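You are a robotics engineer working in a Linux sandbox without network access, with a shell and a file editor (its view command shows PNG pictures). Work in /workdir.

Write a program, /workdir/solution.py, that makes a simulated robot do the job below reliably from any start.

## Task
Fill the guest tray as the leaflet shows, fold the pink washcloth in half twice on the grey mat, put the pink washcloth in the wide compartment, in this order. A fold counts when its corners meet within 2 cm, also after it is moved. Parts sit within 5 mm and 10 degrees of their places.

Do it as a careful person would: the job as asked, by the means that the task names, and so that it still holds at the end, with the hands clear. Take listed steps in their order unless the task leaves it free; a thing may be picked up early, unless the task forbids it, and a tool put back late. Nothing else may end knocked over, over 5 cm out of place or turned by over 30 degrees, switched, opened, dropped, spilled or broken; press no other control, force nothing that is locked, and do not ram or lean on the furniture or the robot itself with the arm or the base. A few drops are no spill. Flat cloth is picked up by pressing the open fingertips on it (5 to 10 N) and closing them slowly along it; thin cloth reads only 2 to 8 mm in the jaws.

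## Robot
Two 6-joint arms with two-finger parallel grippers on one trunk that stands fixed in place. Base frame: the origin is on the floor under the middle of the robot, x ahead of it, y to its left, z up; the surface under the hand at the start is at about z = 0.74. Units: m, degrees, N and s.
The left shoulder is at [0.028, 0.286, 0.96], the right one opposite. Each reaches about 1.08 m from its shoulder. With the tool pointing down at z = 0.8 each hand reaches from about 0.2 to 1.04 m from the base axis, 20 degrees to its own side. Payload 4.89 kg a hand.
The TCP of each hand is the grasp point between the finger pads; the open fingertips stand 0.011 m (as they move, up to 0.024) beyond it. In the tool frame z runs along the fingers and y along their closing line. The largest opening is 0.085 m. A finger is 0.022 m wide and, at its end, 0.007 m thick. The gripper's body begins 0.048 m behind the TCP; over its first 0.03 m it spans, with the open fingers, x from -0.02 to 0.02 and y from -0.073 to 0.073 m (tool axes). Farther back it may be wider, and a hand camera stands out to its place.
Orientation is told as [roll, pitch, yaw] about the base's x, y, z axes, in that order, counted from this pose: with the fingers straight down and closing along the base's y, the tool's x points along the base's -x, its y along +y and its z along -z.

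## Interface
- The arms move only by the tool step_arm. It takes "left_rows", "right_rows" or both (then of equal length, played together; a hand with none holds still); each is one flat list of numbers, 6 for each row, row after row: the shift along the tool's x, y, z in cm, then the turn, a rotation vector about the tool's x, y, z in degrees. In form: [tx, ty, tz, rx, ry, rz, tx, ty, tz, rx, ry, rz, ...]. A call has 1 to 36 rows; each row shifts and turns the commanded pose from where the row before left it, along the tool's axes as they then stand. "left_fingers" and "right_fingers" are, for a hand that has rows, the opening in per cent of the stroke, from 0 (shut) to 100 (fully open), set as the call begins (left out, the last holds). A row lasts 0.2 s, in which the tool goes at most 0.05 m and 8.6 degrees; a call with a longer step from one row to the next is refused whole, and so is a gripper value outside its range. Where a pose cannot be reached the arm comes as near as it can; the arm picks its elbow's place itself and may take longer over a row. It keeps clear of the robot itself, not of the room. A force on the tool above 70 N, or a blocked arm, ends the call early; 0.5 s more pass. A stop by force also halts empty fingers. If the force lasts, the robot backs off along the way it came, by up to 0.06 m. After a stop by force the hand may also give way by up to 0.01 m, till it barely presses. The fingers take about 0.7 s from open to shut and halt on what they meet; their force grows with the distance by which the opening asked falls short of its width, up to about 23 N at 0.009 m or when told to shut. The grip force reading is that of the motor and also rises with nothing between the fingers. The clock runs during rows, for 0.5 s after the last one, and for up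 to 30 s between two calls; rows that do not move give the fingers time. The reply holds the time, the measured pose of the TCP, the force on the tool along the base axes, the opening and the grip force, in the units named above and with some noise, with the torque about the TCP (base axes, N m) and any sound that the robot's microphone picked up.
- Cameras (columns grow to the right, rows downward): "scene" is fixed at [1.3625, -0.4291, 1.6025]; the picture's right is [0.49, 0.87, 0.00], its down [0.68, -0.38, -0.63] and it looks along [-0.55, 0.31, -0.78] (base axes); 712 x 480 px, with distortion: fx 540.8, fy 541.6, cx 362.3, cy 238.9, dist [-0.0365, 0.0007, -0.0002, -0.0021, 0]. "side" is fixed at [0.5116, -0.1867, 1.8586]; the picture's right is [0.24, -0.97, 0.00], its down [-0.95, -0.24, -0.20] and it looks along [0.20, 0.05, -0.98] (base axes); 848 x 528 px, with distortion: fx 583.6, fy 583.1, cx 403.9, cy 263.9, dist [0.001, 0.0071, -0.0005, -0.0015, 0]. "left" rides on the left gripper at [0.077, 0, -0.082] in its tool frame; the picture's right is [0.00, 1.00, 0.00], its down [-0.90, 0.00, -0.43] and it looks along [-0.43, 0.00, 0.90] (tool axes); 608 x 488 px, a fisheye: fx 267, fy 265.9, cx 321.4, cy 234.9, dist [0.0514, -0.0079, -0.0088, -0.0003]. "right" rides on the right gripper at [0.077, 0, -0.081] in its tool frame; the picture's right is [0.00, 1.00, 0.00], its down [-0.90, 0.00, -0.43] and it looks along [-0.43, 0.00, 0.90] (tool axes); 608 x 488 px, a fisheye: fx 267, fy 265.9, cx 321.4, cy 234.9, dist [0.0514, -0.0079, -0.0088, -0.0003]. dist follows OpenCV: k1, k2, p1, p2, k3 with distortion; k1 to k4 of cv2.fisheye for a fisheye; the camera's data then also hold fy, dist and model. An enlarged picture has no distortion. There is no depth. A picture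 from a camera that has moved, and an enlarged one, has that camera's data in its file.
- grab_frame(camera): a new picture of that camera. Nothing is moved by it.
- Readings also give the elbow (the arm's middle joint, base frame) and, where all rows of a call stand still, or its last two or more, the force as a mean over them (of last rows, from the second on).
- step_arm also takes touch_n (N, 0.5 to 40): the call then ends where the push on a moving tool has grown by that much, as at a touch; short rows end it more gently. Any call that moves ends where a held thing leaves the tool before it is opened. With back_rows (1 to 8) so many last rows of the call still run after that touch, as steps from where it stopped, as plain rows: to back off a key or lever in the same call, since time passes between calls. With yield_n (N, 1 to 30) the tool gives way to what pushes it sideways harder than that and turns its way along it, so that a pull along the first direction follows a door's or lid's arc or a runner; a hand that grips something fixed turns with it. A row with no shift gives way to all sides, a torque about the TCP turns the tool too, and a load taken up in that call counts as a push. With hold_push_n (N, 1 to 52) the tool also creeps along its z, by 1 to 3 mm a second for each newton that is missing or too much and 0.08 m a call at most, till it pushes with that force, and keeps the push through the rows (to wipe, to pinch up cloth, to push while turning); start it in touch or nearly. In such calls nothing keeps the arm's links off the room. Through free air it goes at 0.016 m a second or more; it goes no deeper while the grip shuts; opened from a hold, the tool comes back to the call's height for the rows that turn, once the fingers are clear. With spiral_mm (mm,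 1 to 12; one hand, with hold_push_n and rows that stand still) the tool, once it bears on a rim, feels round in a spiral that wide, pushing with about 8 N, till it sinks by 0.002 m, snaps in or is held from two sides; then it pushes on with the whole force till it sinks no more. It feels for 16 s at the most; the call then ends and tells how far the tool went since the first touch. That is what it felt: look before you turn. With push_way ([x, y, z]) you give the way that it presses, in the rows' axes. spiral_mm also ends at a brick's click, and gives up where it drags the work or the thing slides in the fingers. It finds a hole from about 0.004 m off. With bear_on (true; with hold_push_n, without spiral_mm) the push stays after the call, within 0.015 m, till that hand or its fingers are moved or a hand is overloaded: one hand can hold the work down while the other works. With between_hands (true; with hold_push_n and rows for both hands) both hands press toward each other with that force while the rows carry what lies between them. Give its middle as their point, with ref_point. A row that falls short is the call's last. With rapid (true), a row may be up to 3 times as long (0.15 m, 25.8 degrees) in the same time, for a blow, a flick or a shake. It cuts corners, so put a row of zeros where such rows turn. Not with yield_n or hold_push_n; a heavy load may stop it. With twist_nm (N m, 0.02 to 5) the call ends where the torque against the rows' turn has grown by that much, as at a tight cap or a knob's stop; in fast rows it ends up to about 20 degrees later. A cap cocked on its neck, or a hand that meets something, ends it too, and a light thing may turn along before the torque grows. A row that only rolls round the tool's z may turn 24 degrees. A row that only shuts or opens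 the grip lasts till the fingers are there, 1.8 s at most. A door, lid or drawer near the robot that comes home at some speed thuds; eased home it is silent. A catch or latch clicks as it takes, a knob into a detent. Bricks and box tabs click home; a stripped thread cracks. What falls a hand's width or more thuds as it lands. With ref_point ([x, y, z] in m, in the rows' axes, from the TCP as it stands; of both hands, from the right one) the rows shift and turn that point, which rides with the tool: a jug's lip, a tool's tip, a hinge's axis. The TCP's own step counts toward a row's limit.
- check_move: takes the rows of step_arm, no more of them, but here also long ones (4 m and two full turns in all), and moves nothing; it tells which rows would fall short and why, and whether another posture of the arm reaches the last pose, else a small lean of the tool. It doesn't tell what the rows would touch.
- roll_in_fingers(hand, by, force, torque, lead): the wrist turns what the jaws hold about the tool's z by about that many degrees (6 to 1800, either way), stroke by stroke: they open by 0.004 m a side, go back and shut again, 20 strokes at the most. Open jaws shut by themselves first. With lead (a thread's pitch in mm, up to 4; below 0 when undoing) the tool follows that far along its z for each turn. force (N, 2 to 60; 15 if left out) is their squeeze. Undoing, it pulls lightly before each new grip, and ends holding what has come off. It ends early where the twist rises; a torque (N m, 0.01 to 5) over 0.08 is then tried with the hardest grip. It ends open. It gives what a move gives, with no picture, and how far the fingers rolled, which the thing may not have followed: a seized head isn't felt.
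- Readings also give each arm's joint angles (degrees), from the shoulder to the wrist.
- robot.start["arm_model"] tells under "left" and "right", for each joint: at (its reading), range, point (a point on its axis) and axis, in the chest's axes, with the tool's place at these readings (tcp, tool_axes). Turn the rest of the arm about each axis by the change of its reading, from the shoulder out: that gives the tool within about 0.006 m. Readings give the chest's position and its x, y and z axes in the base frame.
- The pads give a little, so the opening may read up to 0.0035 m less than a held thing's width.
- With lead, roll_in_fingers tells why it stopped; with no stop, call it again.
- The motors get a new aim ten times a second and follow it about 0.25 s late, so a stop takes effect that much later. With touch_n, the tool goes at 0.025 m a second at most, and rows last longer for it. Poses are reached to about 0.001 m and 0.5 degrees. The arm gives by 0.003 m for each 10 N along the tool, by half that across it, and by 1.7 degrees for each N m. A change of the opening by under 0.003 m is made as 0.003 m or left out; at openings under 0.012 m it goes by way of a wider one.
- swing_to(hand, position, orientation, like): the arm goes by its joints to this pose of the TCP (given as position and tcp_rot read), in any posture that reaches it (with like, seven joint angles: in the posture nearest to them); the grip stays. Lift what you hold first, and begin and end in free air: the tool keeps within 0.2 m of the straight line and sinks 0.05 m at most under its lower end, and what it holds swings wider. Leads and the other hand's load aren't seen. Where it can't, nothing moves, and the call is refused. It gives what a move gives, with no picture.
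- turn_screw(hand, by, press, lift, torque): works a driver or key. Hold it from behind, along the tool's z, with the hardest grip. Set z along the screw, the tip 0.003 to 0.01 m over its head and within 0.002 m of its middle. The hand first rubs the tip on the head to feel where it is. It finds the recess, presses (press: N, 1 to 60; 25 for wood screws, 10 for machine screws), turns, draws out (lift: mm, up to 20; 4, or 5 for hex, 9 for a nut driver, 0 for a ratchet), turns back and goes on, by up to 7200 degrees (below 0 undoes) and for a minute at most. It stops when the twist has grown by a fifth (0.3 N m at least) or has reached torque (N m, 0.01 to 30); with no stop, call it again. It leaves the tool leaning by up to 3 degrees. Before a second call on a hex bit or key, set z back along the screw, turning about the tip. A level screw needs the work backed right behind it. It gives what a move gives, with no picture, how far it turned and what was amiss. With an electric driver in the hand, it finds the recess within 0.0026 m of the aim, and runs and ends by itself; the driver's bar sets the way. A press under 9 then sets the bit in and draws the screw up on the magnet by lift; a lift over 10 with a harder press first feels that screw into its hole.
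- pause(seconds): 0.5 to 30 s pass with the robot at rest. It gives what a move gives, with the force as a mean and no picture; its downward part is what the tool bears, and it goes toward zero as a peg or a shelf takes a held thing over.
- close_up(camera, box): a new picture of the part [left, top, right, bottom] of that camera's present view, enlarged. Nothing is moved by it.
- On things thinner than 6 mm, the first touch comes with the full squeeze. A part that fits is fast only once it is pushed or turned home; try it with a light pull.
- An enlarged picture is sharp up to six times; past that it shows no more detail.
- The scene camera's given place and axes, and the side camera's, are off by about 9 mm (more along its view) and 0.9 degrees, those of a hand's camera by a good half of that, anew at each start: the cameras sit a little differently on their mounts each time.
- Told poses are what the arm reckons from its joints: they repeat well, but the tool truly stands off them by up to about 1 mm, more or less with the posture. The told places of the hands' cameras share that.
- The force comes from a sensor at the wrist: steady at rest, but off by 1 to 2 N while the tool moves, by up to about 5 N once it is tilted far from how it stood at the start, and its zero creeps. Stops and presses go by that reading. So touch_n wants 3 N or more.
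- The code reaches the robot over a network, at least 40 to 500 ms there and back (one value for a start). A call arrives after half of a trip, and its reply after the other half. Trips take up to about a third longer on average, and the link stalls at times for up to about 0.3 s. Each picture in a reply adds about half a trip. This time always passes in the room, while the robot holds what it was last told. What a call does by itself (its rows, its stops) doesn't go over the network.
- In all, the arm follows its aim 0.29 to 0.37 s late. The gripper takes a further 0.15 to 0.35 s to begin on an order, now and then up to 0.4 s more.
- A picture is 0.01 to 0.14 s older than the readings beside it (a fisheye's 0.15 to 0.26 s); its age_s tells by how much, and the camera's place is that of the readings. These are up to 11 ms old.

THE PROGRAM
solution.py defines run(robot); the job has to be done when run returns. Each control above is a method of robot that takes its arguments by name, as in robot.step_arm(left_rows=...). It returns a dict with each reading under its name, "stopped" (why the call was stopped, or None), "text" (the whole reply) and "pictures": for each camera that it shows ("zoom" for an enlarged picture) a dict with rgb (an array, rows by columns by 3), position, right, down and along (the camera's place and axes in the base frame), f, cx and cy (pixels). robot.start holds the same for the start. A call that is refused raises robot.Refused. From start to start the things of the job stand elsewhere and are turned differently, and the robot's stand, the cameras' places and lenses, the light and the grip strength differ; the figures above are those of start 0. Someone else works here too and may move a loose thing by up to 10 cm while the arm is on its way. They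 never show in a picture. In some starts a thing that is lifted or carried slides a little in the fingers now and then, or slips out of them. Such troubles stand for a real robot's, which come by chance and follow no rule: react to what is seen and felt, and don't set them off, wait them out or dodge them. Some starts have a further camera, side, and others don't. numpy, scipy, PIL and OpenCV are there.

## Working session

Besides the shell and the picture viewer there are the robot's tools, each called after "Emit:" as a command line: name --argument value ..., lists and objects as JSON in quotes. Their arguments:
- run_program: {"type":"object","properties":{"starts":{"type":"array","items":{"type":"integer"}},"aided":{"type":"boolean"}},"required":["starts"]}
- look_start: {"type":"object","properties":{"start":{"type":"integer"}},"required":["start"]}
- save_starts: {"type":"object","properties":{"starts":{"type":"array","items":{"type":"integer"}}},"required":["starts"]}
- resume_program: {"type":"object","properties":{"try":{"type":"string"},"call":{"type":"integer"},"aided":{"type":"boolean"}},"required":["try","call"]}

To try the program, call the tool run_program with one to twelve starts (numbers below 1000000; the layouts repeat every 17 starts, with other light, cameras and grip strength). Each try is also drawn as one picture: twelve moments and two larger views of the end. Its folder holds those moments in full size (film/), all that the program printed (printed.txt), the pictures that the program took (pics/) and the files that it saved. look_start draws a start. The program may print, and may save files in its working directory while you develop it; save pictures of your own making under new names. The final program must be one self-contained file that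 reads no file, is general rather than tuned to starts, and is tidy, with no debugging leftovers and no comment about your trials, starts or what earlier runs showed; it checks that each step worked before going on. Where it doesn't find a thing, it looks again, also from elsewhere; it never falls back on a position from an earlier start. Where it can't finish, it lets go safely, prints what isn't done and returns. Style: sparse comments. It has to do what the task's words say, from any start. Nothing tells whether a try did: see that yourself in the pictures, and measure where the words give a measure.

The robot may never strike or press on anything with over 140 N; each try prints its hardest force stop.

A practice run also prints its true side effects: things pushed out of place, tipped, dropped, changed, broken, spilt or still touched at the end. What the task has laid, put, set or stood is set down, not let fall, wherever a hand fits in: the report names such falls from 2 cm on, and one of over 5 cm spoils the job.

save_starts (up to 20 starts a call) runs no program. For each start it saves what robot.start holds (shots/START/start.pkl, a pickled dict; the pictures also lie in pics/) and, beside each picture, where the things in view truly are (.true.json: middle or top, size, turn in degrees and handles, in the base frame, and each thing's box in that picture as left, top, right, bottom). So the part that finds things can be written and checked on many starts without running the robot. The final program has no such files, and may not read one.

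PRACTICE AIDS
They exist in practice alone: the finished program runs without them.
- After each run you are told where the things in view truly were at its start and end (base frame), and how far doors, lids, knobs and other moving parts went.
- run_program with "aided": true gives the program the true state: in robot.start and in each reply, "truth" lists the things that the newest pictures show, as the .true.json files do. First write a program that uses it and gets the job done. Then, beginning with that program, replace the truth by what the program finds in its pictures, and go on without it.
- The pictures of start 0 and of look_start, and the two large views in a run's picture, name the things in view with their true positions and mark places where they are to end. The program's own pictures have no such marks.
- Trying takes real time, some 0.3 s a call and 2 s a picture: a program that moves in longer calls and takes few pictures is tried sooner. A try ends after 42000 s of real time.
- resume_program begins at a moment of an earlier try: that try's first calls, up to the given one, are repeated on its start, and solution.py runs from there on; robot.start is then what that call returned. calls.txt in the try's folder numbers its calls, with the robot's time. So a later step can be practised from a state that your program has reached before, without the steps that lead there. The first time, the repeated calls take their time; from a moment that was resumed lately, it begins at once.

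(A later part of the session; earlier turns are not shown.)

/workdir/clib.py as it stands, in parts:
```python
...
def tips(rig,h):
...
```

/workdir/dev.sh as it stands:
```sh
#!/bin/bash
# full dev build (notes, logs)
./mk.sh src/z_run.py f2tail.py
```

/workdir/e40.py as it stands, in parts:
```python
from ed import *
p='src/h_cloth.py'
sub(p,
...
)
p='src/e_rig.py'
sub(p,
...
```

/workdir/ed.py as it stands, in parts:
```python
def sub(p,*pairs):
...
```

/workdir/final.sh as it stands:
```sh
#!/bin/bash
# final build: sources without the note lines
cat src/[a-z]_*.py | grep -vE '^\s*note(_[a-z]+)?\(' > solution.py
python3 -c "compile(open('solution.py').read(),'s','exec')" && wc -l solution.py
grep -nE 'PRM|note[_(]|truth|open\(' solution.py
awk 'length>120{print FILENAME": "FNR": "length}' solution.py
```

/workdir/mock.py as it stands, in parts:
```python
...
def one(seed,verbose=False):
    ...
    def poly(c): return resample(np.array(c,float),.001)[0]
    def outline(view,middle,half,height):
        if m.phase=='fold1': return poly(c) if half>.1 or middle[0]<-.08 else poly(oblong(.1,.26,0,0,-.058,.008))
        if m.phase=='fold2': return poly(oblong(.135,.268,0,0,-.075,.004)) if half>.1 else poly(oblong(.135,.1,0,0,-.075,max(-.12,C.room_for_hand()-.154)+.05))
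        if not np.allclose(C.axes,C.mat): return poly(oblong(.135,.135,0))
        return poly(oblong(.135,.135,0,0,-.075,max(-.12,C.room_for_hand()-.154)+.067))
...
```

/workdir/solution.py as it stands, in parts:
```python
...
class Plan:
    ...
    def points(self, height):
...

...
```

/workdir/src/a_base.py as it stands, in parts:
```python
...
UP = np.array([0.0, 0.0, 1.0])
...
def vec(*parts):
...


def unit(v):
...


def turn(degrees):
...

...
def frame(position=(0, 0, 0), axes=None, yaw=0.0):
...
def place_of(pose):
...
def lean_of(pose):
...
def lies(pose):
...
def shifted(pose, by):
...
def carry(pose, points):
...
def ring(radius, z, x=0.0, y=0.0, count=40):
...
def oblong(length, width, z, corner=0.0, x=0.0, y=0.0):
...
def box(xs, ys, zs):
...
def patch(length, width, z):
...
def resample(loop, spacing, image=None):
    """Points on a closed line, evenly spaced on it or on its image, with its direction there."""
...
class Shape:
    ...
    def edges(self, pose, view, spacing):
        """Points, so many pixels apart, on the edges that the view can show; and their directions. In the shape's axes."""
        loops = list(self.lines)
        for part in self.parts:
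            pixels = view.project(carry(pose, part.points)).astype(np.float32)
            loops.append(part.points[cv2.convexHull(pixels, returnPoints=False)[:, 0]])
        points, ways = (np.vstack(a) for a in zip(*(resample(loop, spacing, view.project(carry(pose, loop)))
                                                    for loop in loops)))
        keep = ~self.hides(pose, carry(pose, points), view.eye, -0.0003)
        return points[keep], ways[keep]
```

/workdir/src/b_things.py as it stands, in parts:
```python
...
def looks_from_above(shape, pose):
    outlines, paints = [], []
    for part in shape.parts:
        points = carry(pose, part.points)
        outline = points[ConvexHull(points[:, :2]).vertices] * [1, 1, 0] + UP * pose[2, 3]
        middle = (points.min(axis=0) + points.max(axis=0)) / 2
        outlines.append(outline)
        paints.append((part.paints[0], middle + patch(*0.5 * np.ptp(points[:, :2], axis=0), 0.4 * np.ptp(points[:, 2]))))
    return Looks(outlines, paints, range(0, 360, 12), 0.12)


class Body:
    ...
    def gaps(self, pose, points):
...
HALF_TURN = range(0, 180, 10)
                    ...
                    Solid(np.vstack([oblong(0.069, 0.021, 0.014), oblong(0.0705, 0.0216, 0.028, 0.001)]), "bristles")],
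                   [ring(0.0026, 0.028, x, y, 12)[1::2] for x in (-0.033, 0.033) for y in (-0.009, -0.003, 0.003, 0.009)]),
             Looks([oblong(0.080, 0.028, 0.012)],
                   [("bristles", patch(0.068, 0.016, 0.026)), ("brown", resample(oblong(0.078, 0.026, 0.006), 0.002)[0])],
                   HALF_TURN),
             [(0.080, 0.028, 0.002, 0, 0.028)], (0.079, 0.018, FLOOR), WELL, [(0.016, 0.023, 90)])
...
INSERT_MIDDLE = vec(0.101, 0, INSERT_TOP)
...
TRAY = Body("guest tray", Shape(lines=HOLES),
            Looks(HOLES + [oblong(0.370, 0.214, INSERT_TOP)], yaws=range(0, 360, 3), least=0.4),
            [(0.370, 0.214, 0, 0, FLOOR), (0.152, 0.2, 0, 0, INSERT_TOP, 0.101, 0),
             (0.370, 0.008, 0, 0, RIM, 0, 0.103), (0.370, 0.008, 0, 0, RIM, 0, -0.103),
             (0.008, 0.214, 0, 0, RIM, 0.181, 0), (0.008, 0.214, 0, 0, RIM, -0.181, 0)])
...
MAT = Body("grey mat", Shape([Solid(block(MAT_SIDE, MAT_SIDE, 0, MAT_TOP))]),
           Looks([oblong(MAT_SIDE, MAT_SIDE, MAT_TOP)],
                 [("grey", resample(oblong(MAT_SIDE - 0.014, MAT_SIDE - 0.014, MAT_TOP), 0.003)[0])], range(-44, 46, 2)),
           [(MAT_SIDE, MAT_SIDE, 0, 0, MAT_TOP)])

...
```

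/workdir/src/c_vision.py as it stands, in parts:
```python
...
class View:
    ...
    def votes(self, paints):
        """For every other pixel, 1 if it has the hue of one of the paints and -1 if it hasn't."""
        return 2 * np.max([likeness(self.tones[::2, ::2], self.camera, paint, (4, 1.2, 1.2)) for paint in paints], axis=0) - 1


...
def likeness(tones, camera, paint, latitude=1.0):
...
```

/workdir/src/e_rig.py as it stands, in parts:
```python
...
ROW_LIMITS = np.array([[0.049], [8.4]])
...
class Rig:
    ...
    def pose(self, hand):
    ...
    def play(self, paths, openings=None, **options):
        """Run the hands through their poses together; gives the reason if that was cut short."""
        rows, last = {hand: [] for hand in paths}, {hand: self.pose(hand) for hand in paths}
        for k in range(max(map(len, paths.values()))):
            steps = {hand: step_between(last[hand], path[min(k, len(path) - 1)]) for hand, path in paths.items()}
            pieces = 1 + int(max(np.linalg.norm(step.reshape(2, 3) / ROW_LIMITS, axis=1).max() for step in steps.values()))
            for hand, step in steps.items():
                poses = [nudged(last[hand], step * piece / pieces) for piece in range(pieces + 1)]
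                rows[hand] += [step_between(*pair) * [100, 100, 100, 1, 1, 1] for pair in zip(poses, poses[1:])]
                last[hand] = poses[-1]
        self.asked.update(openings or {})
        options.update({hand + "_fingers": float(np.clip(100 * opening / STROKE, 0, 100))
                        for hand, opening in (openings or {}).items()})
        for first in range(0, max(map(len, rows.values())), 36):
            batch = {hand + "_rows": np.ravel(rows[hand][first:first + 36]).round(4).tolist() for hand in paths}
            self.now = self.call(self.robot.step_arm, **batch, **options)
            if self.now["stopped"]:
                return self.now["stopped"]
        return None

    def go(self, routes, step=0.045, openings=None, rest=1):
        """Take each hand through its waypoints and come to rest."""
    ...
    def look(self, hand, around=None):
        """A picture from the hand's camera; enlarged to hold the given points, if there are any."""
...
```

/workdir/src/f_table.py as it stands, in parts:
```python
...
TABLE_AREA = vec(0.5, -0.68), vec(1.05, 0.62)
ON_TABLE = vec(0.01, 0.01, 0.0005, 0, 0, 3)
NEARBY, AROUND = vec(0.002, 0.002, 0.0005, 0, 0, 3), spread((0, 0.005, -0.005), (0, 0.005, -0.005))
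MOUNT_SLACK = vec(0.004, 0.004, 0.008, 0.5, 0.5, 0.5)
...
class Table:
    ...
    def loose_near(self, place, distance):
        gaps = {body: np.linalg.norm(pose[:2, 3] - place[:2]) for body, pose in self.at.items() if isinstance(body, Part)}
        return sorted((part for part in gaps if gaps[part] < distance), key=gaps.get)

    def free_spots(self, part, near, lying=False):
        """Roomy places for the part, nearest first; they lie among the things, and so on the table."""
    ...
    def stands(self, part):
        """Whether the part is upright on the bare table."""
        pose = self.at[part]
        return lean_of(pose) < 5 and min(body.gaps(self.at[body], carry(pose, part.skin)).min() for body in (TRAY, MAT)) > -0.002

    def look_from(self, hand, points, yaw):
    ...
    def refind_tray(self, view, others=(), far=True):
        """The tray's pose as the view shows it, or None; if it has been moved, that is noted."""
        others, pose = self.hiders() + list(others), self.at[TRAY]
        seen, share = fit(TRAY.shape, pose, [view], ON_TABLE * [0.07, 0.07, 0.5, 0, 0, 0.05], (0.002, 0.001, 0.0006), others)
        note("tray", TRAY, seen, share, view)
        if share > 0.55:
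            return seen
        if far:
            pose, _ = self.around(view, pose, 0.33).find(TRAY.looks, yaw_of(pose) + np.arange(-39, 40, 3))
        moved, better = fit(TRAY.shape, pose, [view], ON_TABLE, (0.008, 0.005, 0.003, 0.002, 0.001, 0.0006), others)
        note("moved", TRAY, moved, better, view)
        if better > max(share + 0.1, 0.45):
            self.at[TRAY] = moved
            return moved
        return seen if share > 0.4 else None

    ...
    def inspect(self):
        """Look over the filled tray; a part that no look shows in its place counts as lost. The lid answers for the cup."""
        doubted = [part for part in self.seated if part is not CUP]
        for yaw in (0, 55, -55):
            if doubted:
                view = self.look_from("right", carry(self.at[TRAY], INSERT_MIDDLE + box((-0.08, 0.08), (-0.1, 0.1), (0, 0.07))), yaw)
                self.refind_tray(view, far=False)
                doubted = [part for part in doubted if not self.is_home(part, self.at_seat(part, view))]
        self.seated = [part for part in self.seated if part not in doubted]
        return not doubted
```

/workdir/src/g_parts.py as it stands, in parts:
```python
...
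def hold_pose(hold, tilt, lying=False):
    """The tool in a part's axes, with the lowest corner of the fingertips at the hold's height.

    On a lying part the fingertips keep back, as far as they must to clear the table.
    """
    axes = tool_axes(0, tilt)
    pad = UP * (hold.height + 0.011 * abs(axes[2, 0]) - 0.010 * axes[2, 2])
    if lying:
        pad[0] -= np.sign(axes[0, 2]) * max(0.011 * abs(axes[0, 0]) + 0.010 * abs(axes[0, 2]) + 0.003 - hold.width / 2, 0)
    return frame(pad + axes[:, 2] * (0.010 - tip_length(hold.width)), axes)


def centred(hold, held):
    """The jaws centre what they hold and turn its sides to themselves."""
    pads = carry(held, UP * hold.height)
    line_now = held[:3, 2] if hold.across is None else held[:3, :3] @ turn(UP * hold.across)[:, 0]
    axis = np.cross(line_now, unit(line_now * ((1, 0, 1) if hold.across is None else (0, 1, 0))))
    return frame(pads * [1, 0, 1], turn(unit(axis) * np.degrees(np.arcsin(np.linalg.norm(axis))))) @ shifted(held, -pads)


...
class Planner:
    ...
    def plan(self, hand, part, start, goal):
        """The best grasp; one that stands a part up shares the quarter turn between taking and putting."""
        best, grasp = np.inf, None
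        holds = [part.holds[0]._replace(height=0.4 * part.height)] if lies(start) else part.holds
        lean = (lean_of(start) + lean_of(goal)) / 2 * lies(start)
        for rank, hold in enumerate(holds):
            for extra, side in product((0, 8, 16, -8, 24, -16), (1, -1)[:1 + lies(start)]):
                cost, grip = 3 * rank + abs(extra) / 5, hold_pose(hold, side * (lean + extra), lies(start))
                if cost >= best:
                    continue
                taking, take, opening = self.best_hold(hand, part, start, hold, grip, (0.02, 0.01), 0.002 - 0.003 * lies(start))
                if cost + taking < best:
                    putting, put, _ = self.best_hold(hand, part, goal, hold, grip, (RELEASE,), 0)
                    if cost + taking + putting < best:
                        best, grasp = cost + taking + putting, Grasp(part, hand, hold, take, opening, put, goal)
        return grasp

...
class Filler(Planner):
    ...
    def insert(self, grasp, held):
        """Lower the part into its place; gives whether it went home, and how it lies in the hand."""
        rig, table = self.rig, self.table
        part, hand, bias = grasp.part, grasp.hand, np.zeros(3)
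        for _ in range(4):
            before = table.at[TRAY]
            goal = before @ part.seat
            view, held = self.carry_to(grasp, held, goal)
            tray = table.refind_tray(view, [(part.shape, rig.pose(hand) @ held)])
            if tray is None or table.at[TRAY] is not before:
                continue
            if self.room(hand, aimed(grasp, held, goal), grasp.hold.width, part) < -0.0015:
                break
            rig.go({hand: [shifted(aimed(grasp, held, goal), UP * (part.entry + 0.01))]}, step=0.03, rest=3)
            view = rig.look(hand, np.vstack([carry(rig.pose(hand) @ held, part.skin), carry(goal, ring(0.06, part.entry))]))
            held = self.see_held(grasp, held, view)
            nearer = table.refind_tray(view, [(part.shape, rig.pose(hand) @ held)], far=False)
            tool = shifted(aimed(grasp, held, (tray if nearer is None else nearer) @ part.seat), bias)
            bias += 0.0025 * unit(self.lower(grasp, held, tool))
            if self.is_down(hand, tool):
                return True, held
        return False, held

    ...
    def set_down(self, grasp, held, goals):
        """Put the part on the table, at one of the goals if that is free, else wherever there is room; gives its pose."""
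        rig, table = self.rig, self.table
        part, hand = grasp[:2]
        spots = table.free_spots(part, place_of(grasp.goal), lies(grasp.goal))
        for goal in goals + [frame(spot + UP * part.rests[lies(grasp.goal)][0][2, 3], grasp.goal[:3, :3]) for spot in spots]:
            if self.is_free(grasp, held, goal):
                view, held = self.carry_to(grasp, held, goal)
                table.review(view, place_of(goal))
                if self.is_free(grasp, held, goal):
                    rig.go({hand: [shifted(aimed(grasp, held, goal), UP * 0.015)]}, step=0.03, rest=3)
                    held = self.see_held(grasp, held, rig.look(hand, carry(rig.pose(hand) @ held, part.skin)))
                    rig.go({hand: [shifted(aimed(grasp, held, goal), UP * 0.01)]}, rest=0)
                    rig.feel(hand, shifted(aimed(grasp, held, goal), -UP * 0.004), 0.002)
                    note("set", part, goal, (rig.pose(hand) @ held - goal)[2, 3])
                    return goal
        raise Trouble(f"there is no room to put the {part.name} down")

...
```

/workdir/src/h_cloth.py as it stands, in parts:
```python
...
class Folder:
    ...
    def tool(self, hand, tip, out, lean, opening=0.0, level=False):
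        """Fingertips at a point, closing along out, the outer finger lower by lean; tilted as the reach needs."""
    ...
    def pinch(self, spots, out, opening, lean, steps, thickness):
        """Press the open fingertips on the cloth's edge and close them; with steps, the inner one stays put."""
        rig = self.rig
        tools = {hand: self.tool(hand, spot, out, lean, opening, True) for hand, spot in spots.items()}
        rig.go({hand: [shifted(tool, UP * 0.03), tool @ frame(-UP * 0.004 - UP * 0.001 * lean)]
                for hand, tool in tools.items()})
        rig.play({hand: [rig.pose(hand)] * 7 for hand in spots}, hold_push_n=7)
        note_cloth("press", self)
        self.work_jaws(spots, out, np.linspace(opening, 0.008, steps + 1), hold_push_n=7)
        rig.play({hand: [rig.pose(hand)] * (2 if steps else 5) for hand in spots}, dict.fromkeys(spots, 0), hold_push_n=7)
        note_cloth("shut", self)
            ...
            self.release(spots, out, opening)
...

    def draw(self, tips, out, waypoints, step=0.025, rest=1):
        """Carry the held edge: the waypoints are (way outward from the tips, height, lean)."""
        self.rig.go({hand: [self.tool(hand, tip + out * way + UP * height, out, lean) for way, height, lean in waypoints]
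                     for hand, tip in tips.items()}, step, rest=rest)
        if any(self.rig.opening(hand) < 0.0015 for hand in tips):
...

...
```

```bash
cd /workdir && cat > e41.py <<'E'
from ed import *
sub('src/a_base.py',('"""Points, so many pixels apart, on the edges that the view can show; and their directions. In the shape\'s axes."""','"""Points, so many pixels apart, on the edges that the view shows, and their directions; in own axes."""'))
sub('src/b_things.py',
("""        middle = (points.min(axis=0) + points.max(axis=0)) / 2
""","""        middle, size = (points.min(axis=0) + points.max(axis=0)) / 2, np.ptp(points, axis=0)
"""),
("patch(*0.5 * np.ptp(points[:, :2], axis=0), 0.4 * np.ptp(points[:, 2]))","patch(*size * [0.5, 0.5, 0.4])"),
("[1::2] for x in (-0.033, 0.033)","[1::2]\n                    for x in (-0.033, 0.033)"),
("""0.026)), ("brown", resample(oblong(0.078, 0.026, 0.006), 0.002)[0])],
                   HALF_TURN),""","""0.026)),
                    ("brown", resample(oblong(0.078, 0.026, 0.006), 0.002)[0])], HALF_TURN),"""),
("0.003)[0])], range(-44, 46, 2)),","0.003)[0])],\n                 range(-44, 46, 2)),"))
sub('src/c_vision.py',("        return 2 * np.max([likeness(self.tones[::2, ::2], self.camera, paint, (4, 1.2, 1.2)) for paint in paints], axis=0) - 1",
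"        tones = self.tones[::2, ::2]\n        return 2 * np.max([likeness(tones, self.camera, paint, (4, 1.2, 1.2)) for paint in paints], axis=0) - 1"))
sub('src/e_rig.py',("pieces = 1 + int(max(np.linalg.norm(step.reshape(2, 3) / ROW_LIMITS, axis=1).max() for step in steps.values()))",
"pieces = 1 + int(np.linalg.norm(np.reshape(list(steps.values()), (-1, 2, 3)) / ROW_LIMITS, axis=2).max())"))
sub('src/f_table.py',
("gaps = {body: np.linalg.norm(pose[:2, 3] - place[:2]) for body, pose in self.at.items() if isinstance(body, Part)}",
 "gaps = {body: np.linalg.norm(pose[:2, 3] - place[:2]) for body, pose in self.at.items()\n                if isinstance(body, Part)}"),
("""        pose = self.at[part]
        return lean_of(pose) < 5 and min(body.gaps(self.at[body], carry(pose, part.skin)).min() for body in (TRAY, MAT)) > -0.002""",
"""        skin = carry(self.at[part], part.skin)
        gap = min(body.gaps(self.at[body], skin).min() for body in (TRAY, MAT))
        return lean_of(self.at[part]) < 5 and gap > -0.002"""),
("ON_TABLE * [0.07, 0.07, 0.5, 0, 0, 0.05], (0.002","AS_LAST_SEEN, (0.002"),
("ON_TABLE = vec(0.01, 0.01, 0.0005, 0, 0, 3)\n","ON_TABLE, AS_LAST_SEEN = vec(0.01, 0.01, 0.0005, 0, 0, 3), vec(0.0007, 0.0007, 0.00025, 0, 0, 0.15)\n"),
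("Look over the filled tray; a part that no look shows in its place counts as lost. The lid answers for the cup.","Look over the filled tray; a part that no look shows in place counts as lost. The lid answers for the cup."),
("""        for yaw in (0, 55, -55):
            if doubted:
                view = self.look_from("right", carry(self.at[TRAY], INSERT_MIDDLE + box((-0.08, 0.08), (-0.1, 0.1), (0, 0.07))), yaw)""",
"""        window = INSERT_MIDDLE + box((-0.08, 0.08), (-0.1, 0.1), (0, 0.07))
        for yaw in (0, 55, -55):
            if doubted:
                view = self.look_from("right", carry(self.at[TRAY], window), yaw)"""))
sub('src/g_parts.py',
("        pad[0] -= np.sign(axes[0, 2]) * max(0.011 * abs(axes[0, 0]) + 0.010 * abs(axes[0, 2]) + 0.003 - hold.width / 2, 0)",
 "        below = 0.011 * abs(axes[0, 0]) + 0.010 * abs(axes[0, 2])\n        pad[0] -= np.sign(axes[0, 2]) * max(below + 0.003 - hold.width / 2, 0)"),
("    return frame(pads * [1, 0, 1], turn(unit(axis) * np.degrees(np.arcsin(np.linalg.norm(axis))))) @ shifted(held, -pads)",
 "    angle = np.degrees(np.arcsin(np.linalg.norm(axis)))\n    return frame(pads * [1, 0, 1], turn(unit(axis) * angle)) @ shifted(held, -pads)"),
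("grip, (0.02, 0.01), 0.002 - 0.003 * lies(start))","grip, (0.02, 0.01), least)"),
("        lean = (lean_of(start) + lean_of(goal)) / 2 * lies(start)\n","        lean, least = ((lean_of(start) + lean_of(goal)) / 2, -0.001) if lies(start) else (0, 0.002)\n"),
("            view = rig.look(hand, np.vstack([carry(rig.pose(hand) @ held, part.skin), carry(goal, ring(0.06, part.entry))]))",
 "            around = carry(goal, ring(0.06, part.entry))\n            view = rig.look(hand, np.vstack([carry(rig.pose(hand) @ held, part.skin), around]))"),
("Put the part on the table, at one of the goals if that is free, else wherever there is room; gives its pose.","Put the part on the table, at one of the goals if that is free, else where there is room; gives its pose."),
("""        spots = table.free_spots(part, place_of(grasp.goal), lies(grasp.goal))
        for goal in goals + [frame(spot + UP * part.rests[lies(grasp.goal)][0][2, 3], grasp.goal[:3, :3]) for spot in spots]:""",
"""        spots = table.free_spots(part, place_of(grasp.goal), lies(grasp.goal))
        height = part.rests[lies(grasp.goal)][0][2, 3]
        for goal in goals + [frame(spot + UP * height, grasp.goal[:3, :3]) for spot in spots]:"""))
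sub('src/h_cloth.py',
("        rig.play({hand: [rig.pose(hand)] * (2 if steps else 5) for hand in spots}, dict.fromkeys(spots, 0), hold_push_n=7)",
 "        still = {hand: [rig.pose(hand)] * (2 if steps else 5) for hand in spots}\n        rig.play(still, dict.fromkeys(spots, 0), hold_push_n=7)"),
("""        self.rig.go({hand: [self.tool(hand, tip + out * way + UP * height, out, lean) for way, height, lean in waypoints]
                     for hand, tip in tips.items()}, step, rest=rest)""",
"""        routes = {hand: [self.tool(hand, tip + out * way + UP * height, out, lean) for way, height, lean in waypoints]
                  for hand, tip in tips.items()}
        self.rig.go(routes, step, rest=rest)"""))
E
python3 e41.py && ./final.sh && python3 unused.py && sed -i 's/def outline(view,middle,half,height):/def outline(view,middle,half,height,least):/' mock.py && time python3 mock.py "[2,6,12,15]"; grep -n '#' solution.py
```

```text
1701 solution.py
undefined set()
2 t 254 421 n 189 margin 0.030 {'fold1shut': 'l4 r4', 'fold2shut': 'l8', 'awayshut': 'r12'} {}
6 t 256 423 n 189 margin 0.035 {'fold1shut': 'l4 r4', 'fold2shut': 'l8', 'awayshut': 'r12'} {}
12 t 244 410 n 189 margin 0.030 {'fold1shut': 'l4 r4', 'fold2shut': 'l8', 'awayshut': 'r13'} {}
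15 t 285 453 n 204 margin 0.030 {'fold1shut': 'l4 r6', 'fold2shut': 'l8', 'awayshut': 'r21'} {}
24:# ---------------------------------------------------------------- geometry
184:# ---------------------------------------------------------------- the things
231:# The fingertips' height on a part, its width there, and the yaw of the closing line unless it is round.
266:# Lightness, redness and blueness against the table's wood, and how far each may differ.
348:# ---------------------------------------------------------------- the robot's build
416:# ---------------------------------------------------------------- pictures
611:# ---------------------------------------------------------------- finding things
669:# ---------------------------------------------------------------- moving and looking
804:# ---------------------------------------------------------------- what is where
1117:# ---------------------------------------------------------------- filling the tray
1119:# A way to move a part to a goal: the tool's poses where it takes it and where it puts it down.
1430:# ---------------------------------------------------------------- the washcloth
1671:# ---------------------------------------------------------------- the job
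real	0m9.887s
user	0m10.045s
sys	0m0.028s
```

```bash
cd /workdir && cp solution.py final_032.py
```

```text
(no output)
```

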